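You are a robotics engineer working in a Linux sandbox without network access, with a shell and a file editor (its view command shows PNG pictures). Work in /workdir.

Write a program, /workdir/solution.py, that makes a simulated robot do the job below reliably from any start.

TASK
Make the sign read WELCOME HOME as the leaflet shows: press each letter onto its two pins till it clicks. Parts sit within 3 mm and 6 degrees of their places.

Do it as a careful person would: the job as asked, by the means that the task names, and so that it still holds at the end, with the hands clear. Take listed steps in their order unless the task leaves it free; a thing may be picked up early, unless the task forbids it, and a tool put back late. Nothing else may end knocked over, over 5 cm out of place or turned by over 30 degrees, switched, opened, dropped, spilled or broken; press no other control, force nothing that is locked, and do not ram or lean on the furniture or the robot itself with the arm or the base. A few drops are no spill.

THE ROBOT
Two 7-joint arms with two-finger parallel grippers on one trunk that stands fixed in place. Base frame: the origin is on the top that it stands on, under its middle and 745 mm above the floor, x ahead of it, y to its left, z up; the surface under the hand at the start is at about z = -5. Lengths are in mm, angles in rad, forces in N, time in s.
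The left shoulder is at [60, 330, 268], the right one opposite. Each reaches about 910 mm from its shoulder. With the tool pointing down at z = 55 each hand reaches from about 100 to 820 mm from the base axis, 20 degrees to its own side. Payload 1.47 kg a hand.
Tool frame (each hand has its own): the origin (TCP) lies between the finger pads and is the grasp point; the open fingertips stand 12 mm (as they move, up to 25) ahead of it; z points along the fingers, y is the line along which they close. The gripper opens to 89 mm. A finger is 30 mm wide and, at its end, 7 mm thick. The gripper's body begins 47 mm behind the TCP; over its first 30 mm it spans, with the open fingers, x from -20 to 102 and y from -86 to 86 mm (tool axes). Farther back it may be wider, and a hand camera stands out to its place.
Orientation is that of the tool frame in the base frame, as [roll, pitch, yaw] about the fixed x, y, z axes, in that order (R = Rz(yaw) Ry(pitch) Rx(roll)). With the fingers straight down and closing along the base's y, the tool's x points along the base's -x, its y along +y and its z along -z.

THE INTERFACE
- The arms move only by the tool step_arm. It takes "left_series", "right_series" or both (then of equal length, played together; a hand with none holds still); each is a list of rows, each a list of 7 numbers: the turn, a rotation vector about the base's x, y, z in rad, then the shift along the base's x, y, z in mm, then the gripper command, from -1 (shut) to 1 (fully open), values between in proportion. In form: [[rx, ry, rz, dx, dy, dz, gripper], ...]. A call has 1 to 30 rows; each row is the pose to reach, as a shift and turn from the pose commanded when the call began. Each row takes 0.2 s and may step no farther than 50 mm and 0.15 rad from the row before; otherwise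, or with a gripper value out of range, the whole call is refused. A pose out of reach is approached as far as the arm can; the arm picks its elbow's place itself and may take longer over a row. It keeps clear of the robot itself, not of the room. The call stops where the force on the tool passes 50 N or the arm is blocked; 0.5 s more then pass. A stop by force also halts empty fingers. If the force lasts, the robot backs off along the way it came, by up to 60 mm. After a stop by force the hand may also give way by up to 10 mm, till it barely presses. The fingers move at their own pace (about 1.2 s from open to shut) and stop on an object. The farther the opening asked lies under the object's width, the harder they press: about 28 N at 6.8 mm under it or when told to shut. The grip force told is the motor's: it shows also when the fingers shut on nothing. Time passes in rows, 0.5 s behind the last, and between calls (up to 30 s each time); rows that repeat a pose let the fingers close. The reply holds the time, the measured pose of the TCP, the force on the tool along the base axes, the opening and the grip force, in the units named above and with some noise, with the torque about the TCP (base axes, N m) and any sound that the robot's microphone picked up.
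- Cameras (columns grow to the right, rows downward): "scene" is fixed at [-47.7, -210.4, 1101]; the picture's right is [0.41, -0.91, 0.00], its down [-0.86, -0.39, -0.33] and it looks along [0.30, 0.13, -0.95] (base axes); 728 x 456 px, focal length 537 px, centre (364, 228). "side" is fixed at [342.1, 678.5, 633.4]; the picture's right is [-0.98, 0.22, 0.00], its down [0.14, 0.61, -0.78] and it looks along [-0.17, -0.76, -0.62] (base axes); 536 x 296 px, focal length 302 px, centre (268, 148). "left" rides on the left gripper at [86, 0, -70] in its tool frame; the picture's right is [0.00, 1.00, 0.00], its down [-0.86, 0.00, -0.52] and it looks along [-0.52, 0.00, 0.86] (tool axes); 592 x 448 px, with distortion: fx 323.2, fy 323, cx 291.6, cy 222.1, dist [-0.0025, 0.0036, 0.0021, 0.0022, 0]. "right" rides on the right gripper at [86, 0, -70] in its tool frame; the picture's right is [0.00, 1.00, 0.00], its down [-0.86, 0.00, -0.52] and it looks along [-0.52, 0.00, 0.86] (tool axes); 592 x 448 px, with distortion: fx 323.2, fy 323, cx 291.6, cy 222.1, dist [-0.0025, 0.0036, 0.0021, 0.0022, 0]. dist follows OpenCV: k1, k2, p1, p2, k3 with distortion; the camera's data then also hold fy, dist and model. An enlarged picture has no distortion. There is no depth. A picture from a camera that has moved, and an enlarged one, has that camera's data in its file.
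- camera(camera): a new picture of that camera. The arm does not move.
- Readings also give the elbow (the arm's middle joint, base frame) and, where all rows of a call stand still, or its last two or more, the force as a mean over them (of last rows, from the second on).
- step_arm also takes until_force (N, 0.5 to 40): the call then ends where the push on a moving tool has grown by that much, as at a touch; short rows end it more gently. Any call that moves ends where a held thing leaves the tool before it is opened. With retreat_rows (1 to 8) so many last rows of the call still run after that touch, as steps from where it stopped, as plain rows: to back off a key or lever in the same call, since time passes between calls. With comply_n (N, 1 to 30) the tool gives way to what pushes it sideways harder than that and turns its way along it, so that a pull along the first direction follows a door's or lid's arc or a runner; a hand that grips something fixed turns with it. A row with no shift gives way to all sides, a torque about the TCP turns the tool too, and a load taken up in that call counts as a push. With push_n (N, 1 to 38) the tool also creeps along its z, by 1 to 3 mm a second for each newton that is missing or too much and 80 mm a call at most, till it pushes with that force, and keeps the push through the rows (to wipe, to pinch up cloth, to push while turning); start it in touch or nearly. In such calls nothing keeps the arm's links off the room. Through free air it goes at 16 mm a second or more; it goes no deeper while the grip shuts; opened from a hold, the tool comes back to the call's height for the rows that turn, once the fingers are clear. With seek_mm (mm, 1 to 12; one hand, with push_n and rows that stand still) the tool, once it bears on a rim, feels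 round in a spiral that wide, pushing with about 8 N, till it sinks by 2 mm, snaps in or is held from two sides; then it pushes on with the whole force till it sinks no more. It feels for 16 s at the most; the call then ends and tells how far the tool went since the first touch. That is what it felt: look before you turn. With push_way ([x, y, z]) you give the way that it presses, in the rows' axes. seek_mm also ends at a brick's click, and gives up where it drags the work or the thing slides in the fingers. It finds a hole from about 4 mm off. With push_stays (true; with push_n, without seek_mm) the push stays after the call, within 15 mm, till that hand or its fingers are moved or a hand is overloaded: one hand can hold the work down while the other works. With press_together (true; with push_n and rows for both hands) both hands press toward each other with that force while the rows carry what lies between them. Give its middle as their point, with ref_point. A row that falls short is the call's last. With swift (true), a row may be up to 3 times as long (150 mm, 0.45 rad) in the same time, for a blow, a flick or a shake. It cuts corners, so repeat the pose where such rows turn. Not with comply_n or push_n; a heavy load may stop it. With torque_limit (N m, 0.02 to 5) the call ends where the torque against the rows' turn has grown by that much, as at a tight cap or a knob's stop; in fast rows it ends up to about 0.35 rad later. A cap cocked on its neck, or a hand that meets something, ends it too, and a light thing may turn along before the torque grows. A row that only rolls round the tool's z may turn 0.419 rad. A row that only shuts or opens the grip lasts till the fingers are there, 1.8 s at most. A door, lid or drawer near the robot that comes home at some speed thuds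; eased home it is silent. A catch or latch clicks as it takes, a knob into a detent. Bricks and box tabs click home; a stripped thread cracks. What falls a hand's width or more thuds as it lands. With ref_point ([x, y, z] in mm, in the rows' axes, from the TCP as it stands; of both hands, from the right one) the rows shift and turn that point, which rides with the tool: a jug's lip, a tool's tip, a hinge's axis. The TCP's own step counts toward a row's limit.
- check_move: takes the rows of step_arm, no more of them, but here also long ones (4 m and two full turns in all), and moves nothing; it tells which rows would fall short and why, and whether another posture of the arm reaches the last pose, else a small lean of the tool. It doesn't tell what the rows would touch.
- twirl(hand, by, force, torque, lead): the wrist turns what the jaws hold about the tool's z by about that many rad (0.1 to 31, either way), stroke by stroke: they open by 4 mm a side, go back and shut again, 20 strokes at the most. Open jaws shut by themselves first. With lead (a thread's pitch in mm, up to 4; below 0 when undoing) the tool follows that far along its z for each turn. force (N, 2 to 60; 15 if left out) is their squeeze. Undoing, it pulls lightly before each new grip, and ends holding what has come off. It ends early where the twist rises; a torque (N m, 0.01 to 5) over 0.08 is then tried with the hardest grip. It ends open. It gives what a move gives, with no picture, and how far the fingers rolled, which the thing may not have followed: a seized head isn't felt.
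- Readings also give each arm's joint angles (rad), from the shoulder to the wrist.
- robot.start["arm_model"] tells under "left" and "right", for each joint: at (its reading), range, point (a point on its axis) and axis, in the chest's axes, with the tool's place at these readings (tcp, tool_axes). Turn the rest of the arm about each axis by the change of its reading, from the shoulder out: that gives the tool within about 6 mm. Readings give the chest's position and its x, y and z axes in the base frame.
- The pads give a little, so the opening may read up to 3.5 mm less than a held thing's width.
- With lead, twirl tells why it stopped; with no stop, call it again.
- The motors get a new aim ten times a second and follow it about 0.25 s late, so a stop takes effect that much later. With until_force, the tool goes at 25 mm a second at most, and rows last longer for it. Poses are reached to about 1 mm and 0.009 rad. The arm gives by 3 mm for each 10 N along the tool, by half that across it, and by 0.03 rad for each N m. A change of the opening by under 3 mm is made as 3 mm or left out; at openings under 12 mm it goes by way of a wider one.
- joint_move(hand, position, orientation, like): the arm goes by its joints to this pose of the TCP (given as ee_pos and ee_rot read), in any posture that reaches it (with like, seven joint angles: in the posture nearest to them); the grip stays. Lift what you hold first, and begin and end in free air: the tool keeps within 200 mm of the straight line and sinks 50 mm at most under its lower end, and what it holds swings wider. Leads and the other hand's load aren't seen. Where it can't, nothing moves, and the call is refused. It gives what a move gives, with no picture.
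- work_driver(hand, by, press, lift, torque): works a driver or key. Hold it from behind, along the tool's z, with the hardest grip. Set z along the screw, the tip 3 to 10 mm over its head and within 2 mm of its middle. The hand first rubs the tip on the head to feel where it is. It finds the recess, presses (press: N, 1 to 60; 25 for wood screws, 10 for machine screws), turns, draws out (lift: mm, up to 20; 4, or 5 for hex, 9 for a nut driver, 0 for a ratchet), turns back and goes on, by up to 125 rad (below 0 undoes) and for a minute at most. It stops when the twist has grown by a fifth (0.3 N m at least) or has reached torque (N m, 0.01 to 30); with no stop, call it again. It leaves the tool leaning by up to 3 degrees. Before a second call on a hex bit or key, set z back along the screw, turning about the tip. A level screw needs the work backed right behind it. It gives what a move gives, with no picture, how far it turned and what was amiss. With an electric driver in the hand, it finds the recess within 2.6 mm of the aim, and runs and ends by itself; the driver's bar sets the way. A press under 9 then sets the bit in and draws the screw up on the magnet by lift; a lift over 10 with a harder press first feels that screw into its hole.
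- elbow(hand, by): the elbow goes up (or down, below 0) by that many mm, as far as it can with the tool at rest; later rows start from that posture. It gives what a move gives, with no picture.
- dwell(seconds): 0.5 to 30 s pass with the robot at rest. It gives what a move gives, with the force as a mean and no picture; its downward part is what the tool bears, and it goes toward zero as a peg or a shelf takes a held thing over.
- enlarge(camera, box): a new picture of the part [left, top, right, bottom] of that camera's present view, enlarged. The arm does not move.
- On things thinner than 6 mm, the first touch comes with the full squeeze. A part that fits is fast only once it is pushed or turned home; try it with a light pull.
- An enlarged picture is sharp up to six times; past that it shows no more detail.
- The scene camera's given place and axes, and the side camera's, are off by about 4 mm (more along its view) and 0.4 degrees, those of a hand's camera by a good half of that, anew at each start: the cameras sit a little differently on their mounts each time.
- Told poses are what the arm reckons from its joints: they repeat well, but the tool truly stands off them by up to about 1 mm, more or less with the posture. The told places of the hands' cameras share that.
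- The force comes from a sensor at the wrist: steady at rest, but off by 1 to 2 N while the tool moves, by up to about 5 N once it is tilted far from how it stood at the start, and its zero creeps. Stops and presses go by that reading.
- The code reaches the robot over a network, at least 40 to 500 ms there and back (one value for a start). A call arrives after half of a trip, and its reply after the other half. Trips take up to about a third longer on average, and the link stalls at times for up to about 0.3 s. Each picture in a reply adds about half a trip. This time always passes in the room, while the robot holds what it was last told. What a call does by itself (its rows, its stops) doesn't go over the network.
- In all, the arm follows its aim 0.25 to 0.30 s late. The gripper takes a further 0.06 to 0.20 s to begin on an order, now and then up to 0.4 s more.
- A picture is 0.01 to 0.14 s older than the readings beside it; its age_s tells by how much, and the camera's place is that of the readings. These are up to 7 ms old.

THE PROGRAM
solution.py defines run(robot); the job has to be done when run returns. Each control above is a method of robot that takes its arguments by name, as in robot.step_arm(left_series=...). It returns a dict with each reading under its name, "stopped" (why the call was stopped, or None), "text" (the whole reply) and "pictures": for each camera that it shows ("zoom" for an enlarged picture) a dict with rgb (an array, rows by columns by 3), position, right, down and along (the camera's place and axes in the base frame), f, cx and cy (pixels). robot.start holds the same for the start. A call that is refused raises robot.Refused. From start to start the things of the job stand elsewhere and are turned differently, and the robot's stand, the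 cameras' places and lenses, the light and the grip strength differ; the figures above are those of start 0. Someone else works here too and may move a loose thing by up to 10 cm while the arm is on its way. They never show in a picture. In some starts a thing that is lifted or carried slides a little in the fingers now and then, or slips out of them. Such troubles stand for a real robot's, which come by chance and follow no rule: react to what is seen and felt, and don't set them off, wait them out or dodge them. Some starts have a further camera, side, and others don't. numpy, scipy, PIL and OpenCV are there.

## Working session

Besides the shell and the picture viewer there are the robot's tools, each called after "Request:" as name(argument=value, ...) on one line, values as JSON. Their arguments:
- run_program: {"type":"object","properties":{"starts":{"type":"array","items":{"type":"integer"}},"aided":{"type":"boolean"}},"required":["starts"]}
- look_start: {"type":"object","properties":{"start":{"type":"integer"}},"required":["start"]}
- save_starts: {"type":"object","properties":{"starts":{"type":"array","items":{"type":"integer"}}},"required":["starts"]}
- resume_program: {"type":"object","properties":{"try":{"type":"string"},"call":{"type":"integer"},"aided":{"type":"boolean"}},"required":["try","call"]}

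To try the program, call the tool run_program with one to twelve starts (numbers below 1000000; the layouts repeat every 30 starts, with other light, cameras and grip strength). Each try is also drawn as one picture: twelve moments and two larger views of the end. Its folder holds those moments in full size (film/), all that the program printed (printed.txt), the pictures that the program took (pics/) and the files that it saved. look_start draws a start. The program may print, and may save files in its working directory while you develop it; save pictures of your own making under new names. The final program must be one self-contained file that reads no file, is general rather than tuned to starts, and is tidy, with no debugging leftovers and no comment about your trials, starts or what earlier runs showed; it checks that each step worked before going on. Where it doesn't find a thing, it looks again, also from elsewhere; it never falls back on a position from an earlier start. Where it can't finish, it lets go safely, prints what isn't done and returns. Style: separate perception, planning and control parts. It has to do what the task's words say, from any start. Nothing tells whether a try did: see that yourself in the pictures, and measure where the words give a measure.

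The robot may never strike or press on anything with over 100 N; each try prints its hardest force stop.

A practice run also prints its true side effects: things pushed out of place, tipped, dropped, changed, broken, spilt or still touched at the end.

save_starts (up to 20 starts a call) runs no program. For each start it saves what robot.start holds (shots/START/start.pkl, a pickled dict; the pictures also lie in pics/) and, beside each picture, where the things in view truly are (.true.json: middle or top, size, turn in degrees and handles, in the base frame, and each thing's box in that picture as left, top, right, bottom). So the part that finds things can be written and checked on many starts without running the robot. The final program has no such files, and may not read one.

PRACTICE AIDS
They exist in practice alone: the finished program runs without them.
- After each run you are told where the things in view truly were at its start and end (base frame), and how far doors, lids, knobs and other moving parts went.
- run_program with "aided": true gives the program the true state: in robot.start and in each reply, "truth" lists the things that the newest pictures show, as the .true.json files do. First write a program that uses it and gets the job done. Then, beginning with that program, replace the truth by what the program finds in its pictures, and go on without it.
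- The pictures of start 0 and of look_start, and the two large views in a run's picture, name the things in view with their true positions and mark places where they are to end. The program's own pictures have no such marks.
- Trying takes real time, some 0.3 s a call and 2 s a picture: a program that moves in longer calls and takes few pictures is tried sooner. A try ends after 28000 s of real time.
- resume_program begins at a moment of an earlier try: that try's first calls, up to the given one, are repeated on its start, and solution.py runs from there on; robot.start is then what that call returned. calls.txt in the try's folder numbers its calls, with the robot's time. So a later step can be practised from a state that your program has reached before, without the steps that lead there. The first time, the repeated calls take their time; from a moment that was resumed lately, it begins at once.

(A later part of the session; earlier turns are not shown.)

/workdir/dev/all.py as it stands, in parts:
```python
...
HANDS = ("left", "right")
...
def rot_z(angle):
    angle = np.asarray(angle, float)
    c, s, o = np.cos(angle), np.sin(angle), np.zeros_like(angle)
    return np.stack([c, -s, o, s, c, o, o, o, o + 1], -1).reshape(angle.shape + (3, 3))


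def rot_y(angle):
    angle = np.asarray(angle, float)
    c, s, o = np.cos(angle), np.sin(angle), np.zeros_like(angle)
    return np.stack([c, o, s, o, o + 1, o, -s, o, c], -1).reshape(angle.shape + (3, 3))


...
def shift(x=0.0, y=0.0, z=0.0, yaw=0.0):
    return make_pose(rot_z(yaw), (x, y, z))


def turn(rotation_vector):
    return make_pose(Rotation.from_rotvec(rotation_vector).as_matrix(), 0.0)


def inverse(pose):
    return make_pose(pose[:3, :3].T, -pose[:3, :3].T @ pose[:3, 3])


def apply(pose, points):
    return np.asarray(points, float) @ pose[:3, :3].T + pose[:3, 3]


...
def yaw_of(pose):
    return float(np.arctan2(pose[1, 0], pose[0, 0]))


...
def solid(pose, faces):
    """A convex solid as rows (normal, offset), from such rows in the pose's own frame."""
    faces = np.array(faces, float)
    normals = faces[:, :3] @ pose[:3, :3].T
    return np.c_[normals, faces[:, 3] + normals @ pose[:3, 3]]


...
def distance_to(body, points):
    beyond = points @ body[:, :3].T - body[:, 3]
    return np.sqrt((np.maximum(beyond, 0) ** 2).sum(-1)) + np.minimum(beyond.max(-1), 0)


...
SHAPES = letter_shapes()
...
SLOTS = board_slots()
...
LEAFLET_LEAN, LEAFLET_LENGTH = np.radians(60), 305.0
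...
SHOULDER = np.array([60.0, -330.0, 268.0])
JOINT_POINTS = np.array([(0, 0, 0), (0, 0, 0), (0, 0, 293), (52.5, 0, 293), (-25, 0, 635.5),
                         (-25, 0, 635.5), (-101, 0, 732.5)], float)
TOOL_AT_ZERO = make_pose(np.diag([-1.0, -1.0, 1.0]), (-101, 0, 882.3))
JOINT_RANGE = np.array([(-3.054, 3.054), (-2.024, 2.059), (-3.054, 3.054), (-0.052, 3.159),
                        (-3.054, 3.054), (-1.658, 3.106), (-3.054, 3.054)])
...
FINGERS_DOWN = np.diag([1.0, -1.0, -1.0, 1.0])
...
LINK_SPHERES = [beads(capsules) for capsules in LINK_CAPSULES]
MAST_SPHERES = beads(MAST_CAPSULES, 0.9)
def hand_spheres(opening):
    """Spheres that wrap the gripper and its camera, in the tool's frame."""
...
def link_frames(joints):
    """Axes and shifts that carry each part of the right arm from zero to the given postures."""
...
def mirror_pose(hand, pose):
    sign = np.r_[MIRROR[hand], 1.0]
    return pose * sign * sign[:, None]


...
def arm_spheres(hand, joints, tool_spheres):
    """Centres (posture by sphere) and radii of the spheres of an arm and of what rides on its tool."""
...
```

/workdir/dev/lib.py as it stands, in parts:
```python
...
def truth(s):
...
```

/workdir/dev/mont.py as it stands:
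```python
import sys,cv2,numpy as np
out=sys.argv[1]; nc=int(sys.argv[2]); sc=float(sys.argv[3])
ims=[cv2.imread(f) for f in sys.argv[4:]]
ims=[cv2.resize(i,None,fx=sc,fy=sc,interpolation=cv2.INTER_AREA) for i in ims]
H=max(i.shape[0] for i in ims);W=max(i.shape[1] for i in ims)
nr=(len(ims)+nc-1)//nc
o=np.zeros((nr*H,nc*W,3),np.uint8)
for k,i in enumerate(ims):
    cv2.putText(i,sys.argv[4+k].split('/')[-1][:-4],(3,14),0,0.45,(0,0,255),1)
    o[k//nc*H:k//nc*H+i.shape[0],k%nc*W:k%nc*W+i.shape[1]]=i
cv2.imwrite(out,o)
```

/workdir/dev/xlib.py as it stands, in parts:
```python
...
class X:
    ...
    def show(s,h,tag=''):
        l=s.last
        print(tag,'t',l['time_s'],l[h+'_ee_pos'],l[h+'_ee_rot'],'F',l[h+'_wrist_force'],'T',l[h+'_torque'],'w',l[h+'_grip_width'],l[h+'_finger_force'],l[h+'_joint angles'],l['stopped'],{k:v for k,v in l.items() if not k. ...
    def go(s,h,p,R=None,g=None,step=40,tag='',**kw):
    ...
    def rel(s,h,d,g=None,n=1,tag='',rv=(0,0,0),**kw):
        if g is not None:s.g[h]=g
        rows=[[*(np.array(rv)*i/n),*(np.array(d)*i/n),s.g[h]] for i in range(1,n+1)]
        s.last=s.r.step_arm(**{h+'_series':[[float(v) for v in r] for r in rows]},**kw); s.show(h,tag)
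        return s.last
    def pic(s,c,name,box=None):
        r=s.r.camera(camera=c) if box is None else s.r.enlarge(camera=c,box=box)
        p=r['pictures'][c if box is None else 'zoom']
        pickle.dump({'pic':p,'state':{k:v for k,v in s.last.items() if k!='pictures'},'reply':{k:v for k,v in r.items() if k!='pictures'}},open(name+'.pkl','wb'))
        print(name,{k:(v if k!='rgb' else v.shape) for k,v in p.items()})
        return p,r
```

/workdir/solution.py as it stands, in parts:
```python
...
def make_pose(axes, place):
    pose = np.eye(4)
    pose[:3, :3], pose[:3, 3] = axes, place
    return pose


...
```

View /workdir/dev/m.png

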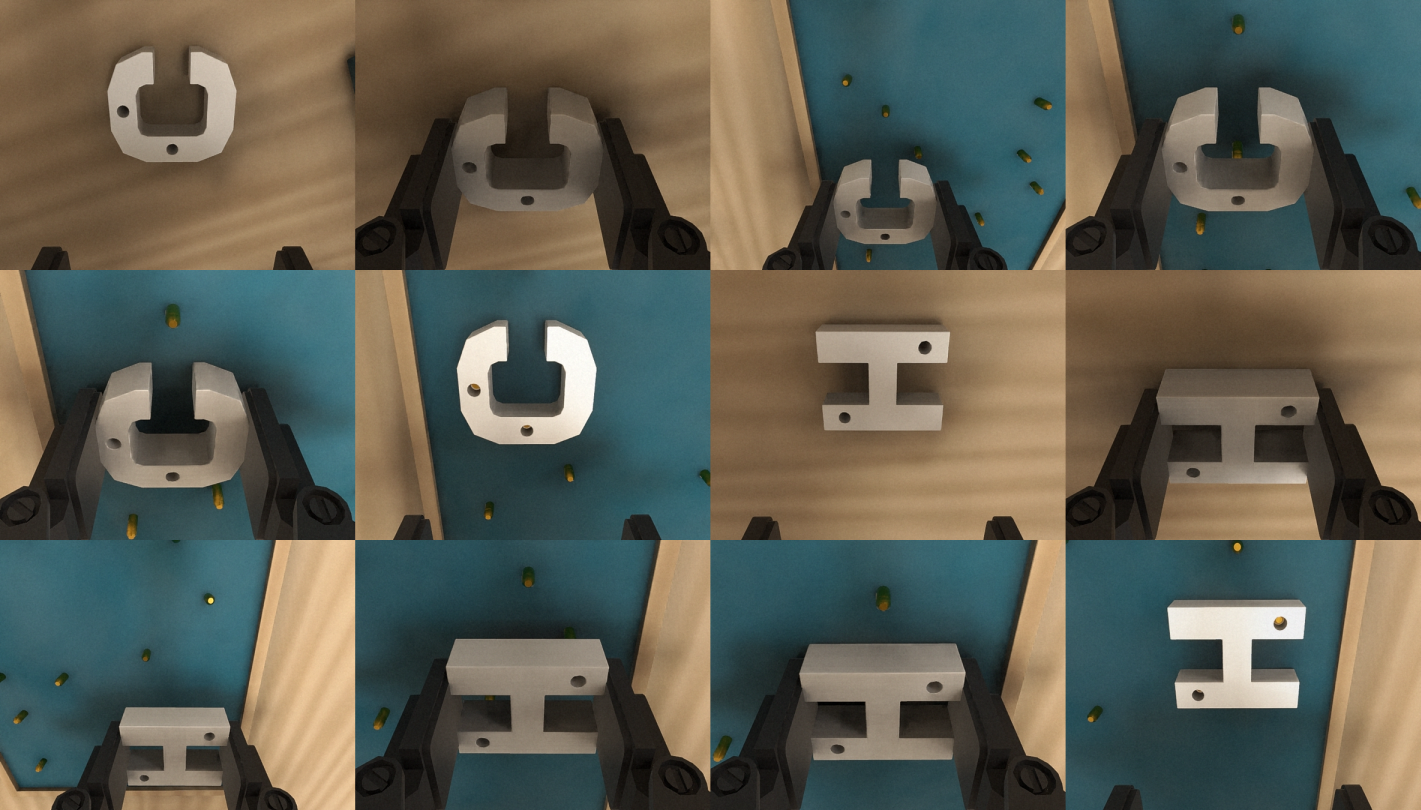

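```bash
cd /workdir; python3 -c "
import pickle
for n in ('O_in','O_done','H_in','H_done','C_in'):
    d=pickle.load(open(f'runs/006_start22/{n}.pkl','rb'));print(n,d['state'].get('heard'),d['reply'])
"; tail -32 runs/006_start22/calls.txt | cut -c1-200
cat > dev/e2.py <<'E'
def toolp(d,h): return make_pose(Rotation.from_euler('xyz',d[h+'_ee_rot']).as_matrix(),d[h+'_ee_pos'])
def run(robot):
    x=X(robot);h='left';G=lambda w:w/44.45-1
    x.last=robot.dwell(seconds=.5)
    x.go(h,[261.7,18.1,55],g=G(31));x.rel(h,[0,0,0],n=2)
    x.rel(h,[0,0,-12],n=6,until_force=3,tag='touch');x.pic(h,'p0',[146,140,446,400])
    for i in range(8):
        r=x.rel(h,[0,0,-2],n=1,tag=f'{i}')
        if abs(r[h+'_wrist_force'][2])>34:break
    x.pic(h,'p1',[146,140,446,400])
    x.rel(h,[0,0,20],n=2)
    x.rel(h,[0,0,-12],n=6,until_force=3,tag='touch')
    r=x.rel(h,[0,0,0],n=6,push_n=36,tag='push');print(r['left_mean force'])
    x.rel(h,[0,0,10],n=2)
    x.rel(h,[0,0,-12],n=6,until_force=3,tag='touch')
    r=x.rel(h,[0,0,0],n=6,push_n=36,comply_n=3,tag='push comply');print(r['left_mean force'])
    x.rel(h,[0,0,10],n=2)
    x.rel(h,[0,0,-30],n=15,until_force=36,tag='until')
    x.last=robot.dwell(seconds=.5);x.show(h)
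    x.rel(h,[0,0,60],n=3)
E
(cat src/*.py dev/xlib.py dev/kin0.py dev/e2.py) > solution.py
```

```text
O_in snap {'stopped': None, 'text': '1.73 times; it has an f, cx and cy of its own', '1.73 times; it has an f, cx and cy of its own': '', 'truth': [{'name': 'sign board', 'centre': [305.0, -66.0, 4.0], 'size': [440.0, 184.0, 26.0], 'yaw': -89.0, 'tilt': 0, 'foot_top_z': [-9.0, 17.0]}, {'name': 'wooden w letter', 'centre': [319.0, -515.0, 0.0], 'size': [58.0, 50.0, 16.0], 'yaw': 141.0, 'tilt': 0, 'foot_top_z': [-8.0, 8.0]}, {'name': 'wooden e letter', 'centre': [110.0, -87.0, 0.0], 'size': [36.0, 50.0, 16.0], 'yaw': 157.0, 'tilt': 0, 'foot_top_z': [-8.0, 8.0]}, {'name': 'wooden l letter', 'centre': [440.0, -256.0, 0.0], 'size': [34.0, 50.0, 16.0], 'yaw': -17.0, 'tilt': 0, 'foot_top_z': [-8.0, 8.0]}, {'name': 'wooden c letter', 'centre': [347.0, -64.0, 16.0], 'size': [44.0, 50.0, 16.0], 'yaw': -89.0, 'tilt': 0, 'foot_top_z': [8.0, 24.0]}, {'name': 'wooden o letter', 'centre': [240.0, -423.0, 0.0], 'size': [44.0, 50.0, 16.0], 'yaw': 98.0, 'tilt': 0, 'foot_top_z': [-8.0, 8.0]}, {'name': 'wooden m letter', 'centre': [527.0, 168.0, 0.0], 'size': [50.0, 50.0, 16.0], 'yaw': -8.0, 'tilt': 0, 'foot_top_z': [-8.0, 8.0]}, {'name': 'wooden e letter', 'centre': [352.0, -427.0, 0.0], 'size': [36.0, 50.0, 16.0], 'yaw': 15.0, 'tilt': 0, 'foot_top_z': [-8.0, 8.0]}, {'name': 'wooden h letter', 'centre': [529.0, 330.0, 0.0], 'size': [40.0, 50.0, 16.0], 'yaw': -7.0, 'tilt': 0, 'foot_top_z': [-8.0, 8.0]}, {'name': 'wooden o letter', 'centre': [348.0, -121.0, 16.0], 'size': [44.0, 50.0, 16.0], 'yaw': -89.0, 'tilt': 0, 'foot_top_z': [8.0, 24.0]}, {'name': 'wooden m letter', 'centre': [544.0, -413.0, 0.0], 'size': [50.0, 50.0, 16.0], 'yaw': 86.0, 'tilt': 0, 'foot_top_z': [-8.0, 8.0]}, {'name':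 'wooden e letter', 'centre': [246.0, 395.0, 0.0], 'size': [36.0, 50.0, 16.0], 'yaw': -77.0, 'tilt': 0, 'foot_top_z': [-8.0, 8.0]}, {'name': 'sign leaflet', 'centre': [597.0, -124.0, 124.0], 'size': [420.0, 193.0, 265.0], 'yaw': -93.0, 'tilt': 0, 'foot_top_z': [-8.0, 257.0]}]}
O_done None {'stopped': None, 'text': '1.87 times; it has an f, cx and cy of its own', '1.87 times; it has an f, cx and cy of its own': '', 'truth': [{'name': 'sign board', 'centre': [305.0, -66.0, 5.0], 'size': [440.0, 184.0, 26.0], 'yaw': -89.0, 'tilt': 0, 'foot_top_z': [-8.0, 18.0]}, {'name': 'wooden w letter', 'centre': [319.0, -515.0, 0.0], 'size': [58.0, 50.0, 16.0], 'yaw': 141.0, 'tilt': 0, 'foot_top_z': [-8.0, 8.0]}, {'name': 'wooden e letter', 'centre': [110.0, -87.0, 0.0], 'size': [36.0, 50.0, 16.0], 'yaw': 157.0, 'tilt': 0, 'foot_top_z': [-8.0, 8.0]}, {'name': 'wooden l letter', 'centre': [440.0, -256.0, 0.0], 'size': [34.0, 50.0, 16.0], 'yaw': -17.0, 'tilt': 0, 'foot_top_z': [-8.0, 8.0]}, {'name': 'wooden c letter', 'centre': [347.0, -64.0, 16.0], 'size': [44.0, 50.0, 16.0], 'yaw': -89.0, 'tilt': 0, 'foot_top_z': [8.0, 24.0]}, {'name': 'wooden o letter', 'centre': [240.0, -423.0, 0.0], 'size': [44.0, 50.0, 16.0], 'yaw': 98.0, 'tilt': 0, 'foot_top_z': [-8.0, 8.0]}, {'name': 'wooden m letter', 'centre': [527.0, 168.0, 0.0], 'size': [50.0, 50.0, 16.0], 'yaw': -8.0, 'tilt': 0, 'foot_top_z': [-8.0, 8.0]}, {'name': 'wooden e letter', 'centre': [352.0, -427.0, 0.0], 'size': [36.0, 50.0, 16.0], 'yaw': 15.0, 'tilt': 0, 'foot_top_z': [-8.0, 8.0]}, {'name': 'wooden h letter', 'centre': [529.0, 330.0, 0.0], 'size': [40.0, 50.0, 16.0], 'yaw': -7.0, 'tilt': 0, 'foot_top_z': [-8.0, 8.0]}, {'name': 'wooden o letter', 'centre': [348.0, -121.0, 16.0], 'size': [44.0, 50.0, 16.0], 'yaw': -89.0, 'tilt': 0,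 'foot_top_z': [8.0, 24.0]}, {'name': 'wooden m letter', 'centre': [544.0, -413.0, 0.0], 'size': [50.0, 50.0, 16.0], 'yaw': 86.0, 'tilt': 0, 'foot_top_z': [-8.0, 8.0]}, {'name': 'wooden e letter', 'centre': [246.0, 395.0, 0.0], 'size': [36.0, 50.0, 16.0], 'yaw': -77.0, 'tilt': 0, 'foot_top_z': [-8.0, 8.0]}, {'name': 'sign leaflet', 'centre': [597.0, -124.0, 124.0], 'size': [420.0, 193.0, 265.0], 'yaw': -93.0, 'tilt': 0, 'foot_top_z': [-8.0, 257.0]}]}
H_in None {'stopped': None, 'text': '1.73 times; it has an f, cx and cy of its own', '1.73 times; it has an f, cx and cy of its own': '', 'truth': [{'name': 'sign board', 'centre': [305.0, -66.0, 5.0], 'size': [440.0, 184.0, 26.0], 'yaw': -89.0, 'tilt': 0, 'foot_top_z': [-8.0, 18.0]}, {'name': 'wooden w letter', 'centre': [319.0, -515.0, 0.0], 'size': [58.0, 50.0, 16.0], 'yaw': 141.0, 'tilt': 0, 'foot_top_z': [-8.0, 8.0]}, {'name': 'wooden e letter', 'centre': [110.0, -87.0, 0.0], 'size': [36.0, 50.0, 16.0], 'yaw': 157.0, 'tilt': 0, 'foot_top_z': [-8.0, 8.0]}, {'name': 'wooden l letter', 'centre': [440.0, -256.0, 0.0], 'size': [34.0, 50.0, 16.0], 'yaw': -17.0, 'tilt': 0, 'foot_top_z': [-8.0, 8.0]}, {'name': 'wooden c letter', 'centre': [347.0, -64.0, 16.0], 'size': [44.0, 50.0, 16.0], 'yaw': -89.0, 'tilt': 0, 'foot_top_z': [8.0, 24.0]}, {'name': 'wooden o letter', 'centre': [240.0, -423.0, 0.0], 'size': [44.0, 50.0, 16.0], 'yaw': 98.0, 'tilt': 0, 'foot_top_z': [-8.0, 8.0]}, {'name': 'wooden m letter', 'centre': [527.0, 168.0, 0.0], 'size': [50.0, 50.0, 16.0], 'yaw': -8.0, 'tilt': 0, 'foot_top_z': [-8.0, 8.0]}, {'name': 'wooden e letter', 'centre': [352.0, -427.0, 0.0], 'size': [36.0, 50.0, 16.0], 'yaw': 15.0, 'tilt': 0, 'foot_top_z': [-8.0, 8.0]}, {'name': 'wooden h letter', 'centre': [262.0, 18.0, 17.0], 'size': [40.0, 50.0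, 16.0], 'yaw': -89.0, 'tilt': 0, 'foot_top_z': [9.0, 25.0]}, {'name': 'wooden o letter', 'centre': [348.0, -121.0, 16.0], 'size': [44.0, 50.0, 16.0], 'yaw': -89.0, 'tilt': 0, 'foot_top_z': [8.0, 24.0]}, {'name': 'wooden m letter', 'centre': [544.0, -413.0, 0.0], 'size': [50.0, 50.0, 16.0], 'yaw': 86.0, 'tilt': 0, 'foot_top_z': [-8.0, 8.0]}, {'name': 'wooden e letter', 'centre': [246.0, 395.0, 0.0], 'size': [36.0, 50.0, 16.0], 'yaw': -77.0, 'tilt': 0, 'foot_top_z': [-8.0, 8.0]}, {'name': 'sign leaflet', 'centre': [597.0, -124.0, 124.0], 'size': [420.0, 193.0, 265.0], 'yaw': -93.0, 'tilt': 0, 'foot_top_z': [-8.0, 257.0]}]}
H_done None {'stopped': None, 'text': '1.87 times; it has an f, cx and cy of its own', '1.87 times; it has an f, cx and cy of its own': '', 'truth': [{'name': 'sign board', 'centre': [305.0, -66.0, 5.0], 'size': [440.0, 184.0, 26.0], 'yaw': -89.0, 'tilt': 0, 'foot_top_z': [-8.0, 18.0]}, {'name': 'wooden w letter', 'centre': [319.0, -515.0, 0.0], 'size': [58.0, 50.0, 16.0], 'yaw': 141.0, 'tilt': 0, 'foot_top_z': [-8.0, 8.0]}, {'name': 'wooden e letter', 'centre': [110.0, -87.0, 0.0], 'size': [36.0, 50.0, 16.0], 'yaw': 157.0, 'tilt': 0, 'foot_top_z': [-8.0, 8.0]}, {'name': 'wooden l letter', 'centre': [440.0, -256.0, 0.0], 'size': [34.0, 50.0, 16.0], 'yaw': -17.0, 'tilt': 0, 'foot_top_z': [-8.0, 8.0]}, {'name': 'wooden c letter', 'centre': [347.0, -64.0, 16.0], 'size': [44.0, 50.0, 16.0], 'yaw': -89.0, 'tilt': 0, 'foot_top_z': [8.0, 24.0]}, {'name': 'wooden o letter', 'centre': [240.0, -423.0, 0.0], 'size': [44.0, 50.0, 16.0], 'yaw': 98.0, 'tilt': 0, 'foot_top_z': [-8.0, 8.0]}, {'name': 'wooden m letter', 'centre': [527.0, 168.0, 0.0], 'size': [50.0, 50.0, 16.0], 'yaw': -8.0, 'tilt': 0, 'foot_top_z': [-8.0, 8.0]}, {'name': 'wooden e letter', 'centre': [352.0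, -427.0, 0.0], 'size': [36.0, 50.0, 16.0], 'yaw': 15.0, 'tilt': 0, 'foot_top_z': [-8.0, 8.0]}, {'name': 'wooden h letter', 'centre': [262.0, 18.0, 17.0], 'size': [40.0, 50.0, 16.0], 'yaw': -89.0, 'tilt': 0, 'foot_top_z': [9.0, 25.0]}, {'name': 'wooden o letter', 'centre': [348.0, -121.0, 16.0], 'size': [44.0, 50.0, 16.0], 'yaw': -89.0, 'tilt': 0, 'foot_top_z': [8.0, 24.0]}, {'name': 'wooden m letter', 'centre': [544.0, -413.0, 0.0], 'size': [50.0, 50.0, 16.0], 'yaw': 86.0, 'tilt': 0, 'foot_top_z': [-8.0, 8.0]}, {'name': 'wooden e letter', 'centre': [246.0, 395.0, 0.0], 'size': [36.0, 50.0, 16.0], 'yaw': -77.0, 'tilt': 0, 'foot_top_z': [-8.0, 8.0]}, {'name': 'sign leaflet', 'centre': [597.0, -124.0, 124.0], 'size': [420.0, 193.0, 265.0], 'yaw': -93.0, 'tilt': 0, 'foot_top_z': [-8.0, 257.0]}]}
C_in None {'stopped': None, 'text': '1.73 times; it has an f, cx and cy of its own', '1.73 times; it has an f, cx and cy of its own': '', 'truth': [{'name': 'sign board', 'centre': [305.0, -66.0, 5.0], 'size': [440.0, 184.0, 26.0], 'yaw': -89.0, 'tilt': 0, 'foot_top_z': [-8.0, 18.0]}, {'name': 'wooden w letter', 'centre': [319.0, -515.0, 0.0], 'size': [58.0, 50.0, 16.0], 'yaw': 141.0, 'tilt': 0, 'foot_top_z': [-8.0, 8.0]}, {'name': 'wooden e letter', 'centre': [110.0, -87.0, 0.0], 'size': [36.0, 50.0, 16.0], 'yaw': 157.0, 'tilt': 0, 'foot_top_z': [-8.0, 8.0]}, {'name': 'wooden l letter', 'centre': [440.0, -256.0, 0.0], 'size': [34.0, 50.0, 16.0], 'yaw': -17.0, 'tilt': 0, 'foot_top_z': [-8.0, 8.0]}, {'name': 'wooden c letter', 'centre': [347.0, -64.0, 16.0], 'size': [44.0, 50.0, 16.0], 'yaw': -89.0, 'tilt': 0, 'foot_top_z': [8.0, 24.0]}, {'name': 'wooden o letter', 'centre': [240.0, -423.0, 0.0], 'size': [44.0, 50.0, 16.0], 'yaw': 98.0, 'tilt': 0, 'foot_top_z': [-8.0, 8.0]}, {'name':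 'wooden m letter', 'centre': [527.0, 168.0, 0.0], 'size': [50.0, 50.0, 16.0], 'yaw': -8.0, 'tilt': 0, 'foot_top_z': [-8.0, 8.0]}, {'name': 'wooden e letter', 'centre': [352.0, -427.0, 0.0], 'size': [36.0, 50.0, 16.0], 'yaw': 15.0, 'tilt': 0, 'foot_top_z': [-8.0, 8.0]}, {'name': 'wooden h letter', 'centre': [529.0, 330.0, 0.0], 'size': [40.0, 50.0, 16.0], 'yaw': -7.0, 'tilt': 0, 'foot_top_z': [-8.0, 8.0]}, {'name': 'wooden o letter', 'centre': [267.0, 215.0, 0.0], 'size': [44.0, 50.0, 16.0], 'yaw': 71.0, 'tilt': 0, 'foot_top_z': [-8.0, 8.0]}, {'name': 'wooden m letter', 'centre': [544.0, -413.0, 0.0], 'size': [50.0, 50.0, 16.0], 'yaw': 86.0, 'tilt': 0, 'foot_top_z': [-8.0, 8.0]}, {'name': 'wooden e letter', 'centre': [246.0, 395.0, 0.0], 'size': [36.0, 50.0, 16.0], 'yaw': -77.0, 'tilt': 0, 'foot_top_z': [-8.0, 8.0]}, {'name': 'sign leaflet', 'centre': [597.0, -124.0, 124.0], 'size': [420.0, 193.0, 265.0], 'yaw': -93.0, 'tilt': 0, 'foot_top_z': [-8.0, 257.0]}]}
72 90.7 s enlarge
73 92.6 s step_arm
74 94.0 s step_arm
75 94.9 s step_arm
76 96.1 s dwell
77 96.3 s enlarge
78 99.2 s joint_move
79 101.1 s step_arm
80 102.4 s dwell
81 102.6 s enlarge
82 103.9 s step_arm
83 105.7 s step_arm
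84 107.8 s step_arm
85 109.0 s dwell
86 109.3 s enlarge
87 111.0 s step_arm
88 113.8 s joint_move
89 115.0 s step_arm
90 116.2 s dwell
91 116.4 s enlarge
92 118.1 s step_arm
93 119.3 s dwell
94 119.5 s enlarge
95 121.4 s step_arm
96 125.2 s step_arm
97 126.4 s dwell
98 126.7 s enlarge
99 128.5 s step_arm
100 129.9 s step_arm
101 130.9 s step_arm
102 132.1 s dwell
103 132.3 s enlarge
```

Request:
resume_program(try="006_start22", call=103, aided=true)

```text
start 22: the program ran to its end; ended at 167 s after 24 calls; force stops 1, the hardest at 60 N; side effects: none; picture: runs/007_start22/film.png
truly, at the start (base frame, mm): sign board middle [305.0, -66.0, 5.0], turned -89.0 degrees; wooden w letter middle [319.0, -515.0, 0.0], turned 141.0 degrees; wooden e letter middle [110.0, -87.0, 0.0], turned 157.0 degrees; wooden l letter middle [440.0, -256.0, 0.0], turned -17.0 degrees; wooden c letter middle [409.0, 227.0, 0.0], turned -26.0 degrees; wooden o letter middle [240.0, -423.0, 0.0], turned 98.0 degrees; wooden m letter middle [527.0, 168.0, 0.0], turned -8.0 degrees; wooden e letter middle [352.0, -427.0, 0.0], turned 15.0 degrees; wooden h letter middle [529.0, 330.0, 0.0], turned -7.0 degrees; wooden o letter middle [267.0, 215.0, 0.0], turned 71.0 degrees; wooden m letter middle [544.0, -413.0, 0.0], turned 86.0 degrees; wooden e letter middle [246.0, 395.0, 0.0], turned -77.0 degrees; sign leaflet middle [597.0, -124.0, 124.0], turned -93.0 degrees
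truly, at the end (base frame, mm): sign board middle [305.0, -66.0, 5.0], turned -89.0 degrees; wooden w letter middle [319.0, -515.0, 0.0], turned 141.0 degrees; wooden e letter middle [110.0, -87.0, 0.0], turned 157.0 degrees; wooden l letter middle [440.0, -256.0, 0.0], turned -17.0 degrees; wooden c letter middle [347.0, -64.0, 16.0], turned -89.0 degrees; wooden o letter middle [240.0, -423.0, 0.0], turned 98.0 degrees; wooden m letter middle [527.0, 168.0, 0.0], turned -8.0 degrees; wooden e letter middle [352.0, -427.0, 0.0], turned 15.0 degrees; wooden h letter middle [262.0, 18.0, 16.0], turned -89.0 degrees; wooden o letter middle [348.0, -121.0, 16.0], turned -89.0 degrees; wooden m letter middle [544.0, -413.0, 0.0], turned 86.0 degrees; wooden e letter middle [246.0, 395.0, 0.0], turned -77.0 degrees; sign leaflet middle [597.0, -124.0, 124.0], turned -93.0 degrees
d in row 6 (left hand)': 'the force on the tool passed its limit at 60 N (the readings are from after the stop); the commanded pose is now the measured one'} []
[-4.31, 10.02, 24.98]
 t 154.8 [263.8, 18.4, 58.7] [3.141, 0.0, -1.552] F [0.3, 0.0, 0.0] T [0.01, 0.05, 0.0] w 31.1 0.1 [0.909, 0.009, 0.082, 2.599, -0.002, 0.536, -0.559] None {'stops so far': '1, the hardest at 60 N'} []
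touch t 157.0 [263.8, 18.4, 48.6] [3.141, 0.0, -1.552] F [0.4, 0.6, 0.7] T [-0.05, 0.09, 0.0] w 31.1 0.0 [0.908, 0.038, 0.084, 2.601, -0.007, 0.503, -0.555] stopped in row 6 (left hand): the force on the tool changed by as much as was asked; the commanded pose now lies on the row's line, as far along as the tool got {'stops so far': '1, the hardest at 60 N', 'stopped in row 6 (left hand)': "the force on the tool changed by as much as was asked; the commanded pose now lies on the row's line, as far along as the tool got"} []
push comply t 159.9 [265.1, 18.4, 48.9] [3.141, -0.005, -1.55] F [-1.2, 1.4, 32.7] T [0.18, 0.04, 0.03] w 28.3 6.7 [0.901, 0.04, 0.086, 2.602, 0.0, 0.497, -0.564] None {'stops so far': '1, the hardest at 60 N'} []
[-1.66, 4.5, 29.36]
 t 161.6 [262.5, 19.9, 48.8] [3.14, -0.002, -1.555] F [0.1, 0.7, 1.3] T [0.0, 0.05, 0.01] w 30.4 0.0 [0.901, 0.033, 0.091, 2.609, -0.002, 0.497, -0.562] stopped in row 2 (left hand): the held thing left the tool; the commanded pose is now the measured one {'stops so far': '1, the hardest at 60 N', 'stopped in row 2 (left hand)': 'the held thing left the tool; the commanded pose is now the measured one'} []
until t 163.8 [263.1, 19.7, 48.8] [3.14, 0.002, -1.552] F [0.0, 1.1, 2.5] T [-0.03, -0.01, 0.0] w 30.4 0.0 [0.897, 0.035, 0.093, 2.606, -0.003, 0.503, -0.559] stopped in row 8 (left hand): the force on the tool changed by as much as was asked; the commanded pose now lies on the row's line, as far along as the tool got {'stops so far': '1, the hardest at 60 N', 'stopped in row 8 (left hand)': "the force on the tool changed by as much as was asked; the commanded pose now lies on the row's line, as far along as the tool got"} []
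 t 165.1 [263.2, 19.4, 48.9] [3.138, 0.0, -1.552] F [0.2, 0.4, 0.4] T [-0.03, 0.04, 0.01] w 30.4 0.0 [0.897, 0.037, 0.094, 2.604, -0.002, 0.503, -0.56] None {'stops so far': '1, the hardest at 60 N'} []
 t 166.4 [262.0, 19.5, 109.0] [3.14, -0.002, -1.552] F [0.7, 0.2, 0.2] T [-0.03, 0.09, 0.0] w 30.4 0.1 [0.892, -0.136, 0.101, 2.567, 0.024, 0.709, -0.578] None {'stops so far': '1, the hardest at 60 N'} []
```

```bash
cd /workdir; grep -v "^p[01].*position" runs/007_start22/printed.txt | sed -E 's/\[[-0-9.]+(, [-0-9.]+){6}\]//' | cut -c1-200 | head -17
```

```text
 t 134.8 [261.6, 18.2, 55.2] [-3.142, 0.0, -1.557] F [0.2, 0.2, 0.4] T [-0.04, 0.03, 0.0] w 31.1 0.0  None {} []
 t 136.0 [261.7, 18.4, 54.8] [-3.142, -0.002, -1.557] F [0.2, 0.2, 0.4] T [-0.02, 0.04, 0.0] w 31.1 0.1  None {} []
touch t 137.6 [261.8, 17.8, 49.9] [-3.142, -0.002, -1.557] F [0.0, 0.4, 1.0] T [-0.02, 0.01, 0.02] w 31.1 0.0  stopped in row 5 (left hand): the force on the tool changed by as much as was asked; the 
0 t 139.1 [261.8, 17.7, 49.9] [-3.142, -0.002, -1.557] F [-0.8, 1.6, 5.3] T [0.03, 0.06, -0.01] w 31.1 0.1  None {} []
1 t 140.0 [261.9, 17.8, 49.8] [-3.142, -0.003, -1.557] F [-1.4, 2.1, 9.4] T [0.06, 0.09, 0.01] w 31.5 0.5  None {} []
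2 t 141.6 [263.3, 17.4, 48.8] [-3.142, -0.002, -1.557] F [0.3, 1.5, 9.2] T [0.07, 0.13, 0.03] w 25.9 0.1  None {'heard': 'snap'} []
3 t 143.1 [263.1, 17.3, 47.9] [-3.14, 0.0, -1.557] F [-1.1, 4.5, 14.1] T [0.13, 0.05, -0.04] w 31.8 1.4  None {} []
4 t 144.5 [263.2, 17.2, 47.7] [3.142, 0.0, -1.555] F [-1.8, 6.7, 19.7] T [0.17, 0.2, -0.02] w 32.9 3.1  None {} []
5 t 146.0 [263.4, 17.1, 48.5] [3.14, 0.0, -1.555] F [-2.5, 7.5, 25.7] T [0.22, 0.29, -0.01] w 26.9 2.6  None {} []
6 t 147.5 [263.4, 17.0, 48.0] [3.138, -0.002, -1.553] F [-3.5, 8.4, 28.3] T [0.26, 0.31, -0.04] w 30.1 4.2  None {} []
7 t 148.5 [263.5, 17.1, 48.1] [3.136, -0.002, -1.557] F [-4.4, 10.4, 33.6] T [0.31, 0.43, -0.09] w 30.4 5.7  None {} []
 t 150.0 [261.9, 18.6, 53.8] [3.14, -0.005, -1.557] F [0.1, 0.4, 0.3] T [-0.04, 0.03, 0.0] w 30.8 0.1  stopped in row 2 (left hand): the held thing left the tool; the commanded pose is now the measure
touch t 151.7 [261.6, 19.0, 48.8] [3.14, -0.005, -1.555] F [0.0, 0.6, 1.2] T [-0.05, 0.04, 0.01] w 30.8 0.0  stopped in row 5 (left hand): the force on the tool changed by as much as was asked; the co
push t 153.4 [263.4, 18.8, 48.9] [3.14, 0.003, -1.55] F [-0.2, 0.9, 1.7] T [-0.02, 0.08, 0.01] w 31.1 0.1  stopped in row 6 (left hand): the force on the tool passed its limit at 60 N (the readings ar
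[-4.31, 10.02, 24.98]
 t 154.8 [263.8, 18.4, 58.7] [3.141, 0.0, -1.552] F [0.3, 0.0, 0.0] T [0.01, 0.05, 0.0] w 31.1 0.1  None {'stops so far': '1, the hardest at 60 N'} []
touch t 157.0 [263.8, 18.4, 48.6] [3.141, 0.0, -1.552] F [0.4, 0.6, 0.7] T [-0.05, 0.09, 0.0] w 31.1 0.0  stopped in row 6 (left hand): the force on the tool changed by as much as was asked; the comma
```

```bash
cd /workdir; cat > src/30_plan.py <<'E'
# ======================================================================================
# Planning
# ======================================================================================

def postures(hand, pose, spare=0.07):
    """Postures that reach a pose, sampled along the last joint's range."""
    pose = mirror_pose(hand, pose) @ inverse(TOOL_AT_ZERO)
    upper, fore = JOINT_POINTS[3], JOINT_POINTS[4] - JOINT_POINTS[3]
    q7 = np.arange(-3.0, 3.0, 0.025)
    wrist = pose[:3, :3] @ rot_z(-q7)
    reach = apply(pose, JOINT_POINTS[6]) - SHOULDER + wrist @ (JOINT_POINTS[5] - JOINT_POINTS[6])
    length = np.linalg.norm(reach, axis=1)
    ahead, hinge, found = reach / length[:, None], wrist[:, :, 1], []
    with np.errstate(invalid="ignore", divide="ignore"):
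        q4 = np.arccos((length ** 2 - upper @ upper - fore @ fore) / (2 * np.sqrt(upper @ upper * (fore @ fore))))
        q4 += np.arctan2(upper[0], upper[2]) - np.arctan2(fore[0], fore[2])
        bent = upper + rot_y(q4) @ fore
        slant = np.arctan2(bent[:, 0], bent[:, 2])
        along = (hinge * ahead).sum(1)
        across = hinge - along[:, None] * ahead
        size = np.linalg.norm(across, axis=1, keepdims=True)
        cosine = -(along / np.tan(q4 - slant))[:, None] / size
        for swing, side in itertools.product((1, -1), repeat=2):
            out = (cosine * across + swing * np.sqrt(1 - cosine ** 2) * np.cross(ahead, across)) / size
            arm = np.stack([out, np.cross(ahead, out), ahead], -1) @ rot_y(-slant)
            rest = (arm @ rot_y(q4)).transpose(0, 2, 1) @ wrist
            found.append(np.c_[np.arctan2(side * arm[:, 1, 2], side * arm[:, 0, 2]), side * np.arccos(arm[:, 2, 2]),
                               np.arctan2(side * arm[:, 2, 1], -side * arm[:, 2, 0]), q4,
                               np.arctan2(-rest[:, 0, 1], rest[:, 1, 1]),
                               np.arctan2(-rest[:, 2, 0], rest[:, 2, 2]), q7])
    found = np.concatenate(found)
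    return found[room_to_turn(found).min(1) > spare]


def room_to_turn(joints):
    return np.minimum(joints - JOINT_RANGE[:, 0], JOINT_RANGE[:, 1] - joints)


def strain(joints):
    """How awkward postures are: a swung elbow, a twisted wrist, joints near their ends."""
    swing = link_frames(joints)[3][0][:, 2, 1]
    near_ends = np.maximum(0.35 - room_to_turn(joints), 0).sum(1)
    return 3 * np.abs(swing) + 0.7 * np.abs(joints[:, 2]) + np.abs(joints[:, 4]) + 8 * near_ends


def gaps(centres, radii, others, other_radii):
    """Gaps between the spheres of each posture and other spheres."""
    squares = ((centres ** 2).sum(-1)[..., None] + (others ** 2).sum(-1)[..., None, :]
               - 2 * centres @ np.swapaxes(others, -1, -2))
    return np.sqrt(np.maximum(squares, 0)) - radii[:, None] - other_radii


E
cd dev; cat > t5.py <<'E'
from lib import *
ENDS=np.cumsum([0]+[len(p) for p in LINK_SPHERES]);print(ENDS,len(MAST_SPHERES),len(hand_spheres(60)))
def wedge(L):
    n=np.array([0,-np.sin(LEAFLET_LEAN),np.cos(LEAFLET_LEAN)])
    return solid(L,[(1,0,0,210),(-1,0,0,210),(0,1,0,96.5),(0,0,1,266),(*n,n@(0,-96.5,0)+2)])
def clear(h,q,sp,L):
    c,r=arm_spheres(h,q,sp)
    a=(distance_to(wedge(L),c)-r).min(1)
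    b=gaps(c,r,MAST_SPHERES[:,:3],MAST_SPHERES[:,3]).min((1,2))
    s=gaps(c[:,ENDS[5]:],r[ENDS[5]:],c[:,:ENDS[3]],r[:ENDS[3]]).min((1,2))
    return np.c_[a,b,s]
def best(h,T,L):
    q=postures(h,T)
    if not len(q):return 99,-99
    q=q[np.argsort(strain(q))][::2];c=clear(h,q,hand_spheres(62),L).min(1);ok=c>12
    return (strain(q[ok])[0] if ok.any() else 99),c.max()
for s in range(30):
    t=truth(s);L=t['leaflet'];out=[]
    def opts(n,P): return np.array([best(h,P@shift(g.x,g.y,10,f+g.across*np.pi/2)@FINGERS_DOWN,L) for h in HANDS for g in SHAPES[n].grips for f in (0,np.pi)])
    PL=[opts(k.shape.name,t['board']@k.pose) for k in SLOTS]
    for k,p in zip(SLOTS,PL):
        p[[g.across for h in HANDS for g in k.shape.grips for f in (0,1)],0]=99
        if p[:,0].min()>1.5: out.append(f'SLOT{k.shape.name}{(t["board"]@k.pose)[:2,3].round()} {p[:,0].min():.1f}')
    nh=0
    for n,P in t['letters']:
        o=opts(n,P);d=min(np.maximum(o[:,0],p[:,0]).min() for k,p in zip(SLOTS,PL) if k.shape.name==n)
        if o[:,0].min()>1.5 or o[:,1].max()<25: out.append(f'{n}{P[:2,3].round()} {o[:,0].min():.1f} c{o[:,1].max():.0f} d{d:.0f}')
        elif d>2: nh+=1
    print(s,len(t['letters']),'regrasp',nh,'|',' ; '.join(out))
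E
time python3 t5.py
```

```text
[ 0  8 15 25 31 41 49 57] 41 44
0 11 regrasp 2 | W[ 108. -456.] 4.6 c35 d5 ; C[459.  63.] 0.0 c21 d0 ; E[ 183. -525.] 1.9 c141 d3
1 10 regrasp 0 | SLOTE[267. 405.] 4.3 ; E[ 93. 477.] 4.3 c66 d5
2 11 regrasp 1 | M[ 270. -467.] 1.7 c144 d2 ; E[281. 391.] 1.9 c141 d3
3 11 regrasp 2 | W[  50. -428.] 99.0 c-4 d99 ; H[95. 23.] 99.0 c-16 d99 ; E[251. 402.] 3.9 c114 d4
4 11 regrasp 0 | 
5 11 regrasp 1 | O[ 213. -399.] 4.2 c70 d4 ; M[ 133. -464.] 4.5 c55 d4
6 11 regrasp 0 | L[ 474. -195.] 99.0 c5 d99 ; M[463. -91.] 0.1 c18 d99 ; E[ 263. -430.] 2.1 c136 d3
7 11 regrasp 0 | E[ 10. 430.] 5.5 c30 d99 ; E[125. 439.] 4.8 c29 d5
8 11 regrasp 0 | L[ 212. -467.] 4.1 c105 d4 ; O[  77. -513.] 4.3 c87 d4
9 11 regrasp 2 | O[104.  47.] 99.0 c11 d99 ; E[   6. -112.] 2.1 c35 d2
10 11 regrasp 0 | M[220. 400.] 4.3 c77 d4 ; E[240. 484.] 1.8 c141 d2
11 11 regrasp 1 | SLOTM[ 292. -357.] 2.2 ; SLOTE[ 287. -412.] 2.0 ; O[  80. -466.] 4.7 c43 d5 ; M[122. -16.] 99.0 c4 d99 ; O[ 421. -199.] 0.0 c23 d0
12 11 regrasp 0 | 
13 10 regrasp 0 | W[ 266. -441.] 2.0 c125 d2 ; L[ 366. -142.] 99.0 c12 d99 ; C[182. 428.] 4.4 c60 d4
14 11 regrasp 0 | W[ 102. -490.] 4.1 c55 d4
15 11 regrasp 0 | E[ 218. -479.] 3.7 c121 d4
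16 11 regrasp 0 | O[ 154. -417.] 5.0 c35 d5
17 11 regrasp 1 | 
18 11 regrasp 0 | C[162. 436.] 4.5 c51 d5 ; E[ 555. -203.] 99.0 c-2 d99 ; H[461. 296.] 0.0 c19 d0 ; O[308. 378.] 1.7 c135 d2
19 11 regrasp 1 | W[ 278. -385.] 2.0 c125 d2
20 11 regrasp 0 | O[  56. -521.] 4.2 c95 d4 ; E[ 284. -367.] 2.2 c130 d4 ; H[68. 84.] 0.1 c12 d99
21 11 regrasp 0 | W[ 140. -468.] 4.2 c72 d4 ; C[584. 135.] 0.0 c13 d0 ; M[141. -30.] 0.0 c24 d0
22 11 regrasp 0 | O[ 240. -423.] 4.0 c109 d4 ; E[246. 395.] 4.0 c117 d4
23 11 regrasp 0 | O[517. 274.] 0.0 c25 d99 ; M[ 164. -432.] 4.4 c57 d5
24 10 regrasp 0 | E[394.  77.] 0.0 c18 d0 ; M[ 224. -457.] 4.1 c105 d4
25 11 regrasp 2 | M[ 189. -419.] 4.4 c60 d4
26 11 regrasp 0 | W[ 221. -409.] 4.2 c74 d4 ; L[ 166. -491.] 4.2 c91 d4 ; H[473. -20.] 0.0 c21 d0
27 11 regrasp 0 | W[ 221. -508.] 1.8 c130 d2
28 11 regrasp 0 | E[197. 447.] 4.1 c92 d4
29 11 regrasp 1 | W[ 226. -402.] 4.2 c101 d4 ; H[475. -90.] 0.0 c24 d0
real	0m41.728s
user	0m33.659s
sys	0m8.140s
```

```bash
cd /workdir/dev; sed '/^for s in range(30)/,$d' t5.py > t6.py; cat >> t6.py <<'E'
for s,n,xy in ((3,'W',(50,-428)),(3,'H',(95,23)),(6,'L',(474,-195)),(6,'M',(463,-91)),(9,'O',(104,47)),(11,'M',(122,-16)),(13,'L',(366,-142)),(18,'E',(555,-203)),(20,'H',(68,84)),(21,'C',(584,135))):
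    t=truth(s);L=t['leaflet'];P=min([p for m,p in t['letters']],key=lambda p:np.linalg.norm(p[:2,3]-xy));print(s,n,xy,'yaw',round(np.degrees(yaw_of(P))),'inL',(inverse(L)@P)[:2,3].round())
    for lean in (0,10,20,30):
        B=[]
        for h in HANDS:
          for gi,g in enumerate(SHAPES[n].grips):
            for f in (0,np.pi):
              for sg in (1,-1):
                q=postures(h,P@shift(g.x,g.y,-13,f+g.across*np.pi/2)@turn((0,sg*np.radians(lean),0))@shift(z=23)@FINGERS_DOWN)
                if len(q):
                    c=clear(h,q,hand_spheres(62),L);k=c.min(1).argmax();B.append((c[k].min().round(),h,gi,int(f),sg,str(c[k].round()),str(q[k])))
        print('   ',lean,*max(B))
E
python3 t6.py; cd ..; python3 dev/mont.py dev/m.png 2 1 runs/004_start22/mast0.png runs/004_start22/mast1.png shots/3/pics/000_scene.png shots/13/pics/000_scene.png
```

```text
[ 0  8 15 25 31 41 49 57] 41 44
3 W (50, -428) yaw 10 inL [ 383. -495.]
    0 -4.0 right 1 3 1 [311. 203.  -4.] [ 0.24  0.3  -2.43  3.06 -2.57 -0.36 -2.93]
    10 114.0 left 3 3 -1 [312. 114. 243.] [ 1.15  1.4   1.12  0.91 -1.25  1.19  0.6 ]
    20 155.0 left 3 3 -1 [302. 155. 238.] [ 1.03  1.27  0.99  1.23 -1.32  0.9   0.8 ]
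    30 166.0 left 3 0 1 [271. 166. 232.] [-2.25 -1.32 -2.04  1.41 -1.71  0.83 -2.1 ]
3 H (95, 23) yaw 73 inL [ -70. -466.]
    0 -16.0 right 1 3 1 [273. -16. 121.] [ 1.19  0.11  0.26  2.67 -0.08  0.37  1.82]
    10 3.0 right 1 3 1 [250.   3.  96.] [0.84 0.12 0.57 2.68 0.32 0.35 1.4 ]
    20 22.0 right 1 3 1 [229.  22. 180.] [-2.2  -0.52 -2.93  2.15 -2.7  -0.59 -2.1 ]
    30 26.0 right 1 3 1 [209.  26.  72.] [-0.86 -0.38  2.08  2.55  1.24  0.92  0.5 ]
6 L (474, -195) yaw 117 inL [  39. -141.]
    0 5.0 right 1 0 1 [  5. 230. 213.] [-2.19 -0.96  2.13  1.75 -2.19 -1.01 -0.9 ]
    10 7.0 right 1 3 -1 [  7. 206. 148.] [ 1.16  0.38 -0.76  2.43  0.82  0.36 -0.78]
    20 9.0 right 1 3 -1 [  9. 207. 178.] [-0.02  0.44  0.44  2.14  2.63 -0.29 -2.8 ]
    30 11.0 right 1 3 -1 [ 11. 205. 152.] [ 0.66  0.3  -0.23  2.4   2.33  0.1  -2.33]
6 M (463, -91) yaw 102 inL [ -66. -143.]
    0 18.0 right 1 0 1 [ 18. 203. 223.] [ 0.38  0.8   0.25  1.52  2.91 -0.86  0.5 ]
    10 20.0 right 1 0 1 [ 20.  90. 163.] [ 1.76  0.82 -1.18  2.28  1.21  0.7   2.67]
    20 22.0 right 1 3 -1 [ 22. 196. 192.] [ 0.75  0.51 -0.11  1.98  2.85 -0.35 -2.43]
    30 25.0 right 1 3 -1 [ 25. 204. 162.] [ 0.42  0.33  0.03  2.36 -1.97  0.14  2.17]
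9 O (104, 47) yaw -44 inL [-281. -276.]
    0 11.0 right 1 0 1 [126.  11. 109.] [ 0.72  0.22  0.68  2.57 -0.34  0.42  0.9 ]
    10 32.0 right 1 0 1 [106.  32. 204.] [ 1.03  0.71  0.49  1.83  2.86 -0.83 -2.3 ]
    20 44.0 right 1 0 1 [ 89.  44. 163.] [ 0.85  0.38  0.51  2.28 -0.    0.82  0.55]
    30 46.0 right 1 0 1 [ 75.  46. 182.] [-2.44 -0.55 -2.52  2.12 -0.07  1.03  0.57]
11 M (122, -16) yaw -131 inL [-235. -468.]
    0 4.0 right 1 0 1 [293.   4.  41.] [ 0.12 -0.02  1.29  2.77  0.05  0.37  2.07]
    10 23.0 right 1 0 1 [272.  23. 100.] [-2.91  0.06 -1.96  2.81  0.67  0.33  1.5 ]
    20 39.0 right 1 0 1 [252.  39.  82.] [ 2.54 -0.06 -1.21  2.82  0.95  0.31  1.12]
    30 41.0 right 1 0 1 [234.  41.  80.] [ 2.63  0.08 -1.42  2.78  1.35  0.58  0.67]
13 L (366, -142) yaw 91 inL [ 119. -138.]
    0 12.0 right 1 0 1 [ 12. 101. 142.] [-1.62 -1.28  1.69  2.19 -1.75 -1.31 -0.65]
    10 14.0 right 1 0 1 [ 14. 217.  69.] [-1.77 -0.11  2.34  2.74 -0.1   0.18 -2.48]
    20 16.0 right 1 3 -1 [ 16. 224. 121.] [ 1.06  0.11 -0.63  2.72 -1.31  0.08  1.72]
    30 18.0 right 1 3 -1 [ 18. 209. 120.] [ 2.5  -0.19 -1.99  2.72 -1.92  0.42  2.3 ]
18 E (555, -203) yaw -72 inL [253. -13.]
    0 -2.0 right 0 0 1 [ -2. 239. 192.] [ 2.51 -0.74 -2.19  2.02 -0.84  0.83  2.07]
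    10 16.0 right 0 0 1 [ 16. 239. 192.] [ 2.41 -0.8  -2.15  2.02 -0.7   0.79  1.9 ]
    20 17.0 right 0 0 1 [ 17. 239. 195.] [ 2.27 -0.96 -2.05  1.98 -0.68  0.84  1.8 ]
    30 19.0 right 0 0 1 [ 19. 139. 179.] [-2.1  -1.95  1.33  1.9   2.2   2.35  0.67]
20 H (68, 84) yaw -59 inL [-232. -485.]
    0 12.0 right 1 0 1 [304.  12. 151.] [-2.2  -0.28 -2.56  2.45 -0.33  0.48  1.25]
    10 30.0 right 1 0 1 [285.  30. 212.] [ 1.17  0.74  0.4   1.71  2.98 -0.85 -2.08]
    20 40.0 right 1 0 1 [247.  40. 146.] [ 0.22  0.97  1.24  2.19 -0.78  1.01  1.42]
    30 42.0 right 1 0 1 [251.  42. 182.] [-2.48 -0.59 -2.42  2.11 -0.    0.94  0.82]
21 C (584, 135) yaw 49 inL [-278.   -6.]
    0 13.0 right 0 0 1 [ 13. 239. 242.] [-2.64 -1.14 -2.69  0.96 -0.45  1.13  0.05]
    10 23.0 left 0 0 1 [ 23. 239. 207.] [-2.67 -0.65  2.95  1.77  0.38  0.84  0.9 ]
    20 33.0 left 0 0 1 [ 33. 157. 217.] [-2.03 -1.64  1.5   1.58  1.78  1.97  0.42]
    30 35.0 left 0 0 1 [ 35. 239. 222.] [ 2.84 -0.92 -2.5   1.55 -0.05  1.07  1.07]
```

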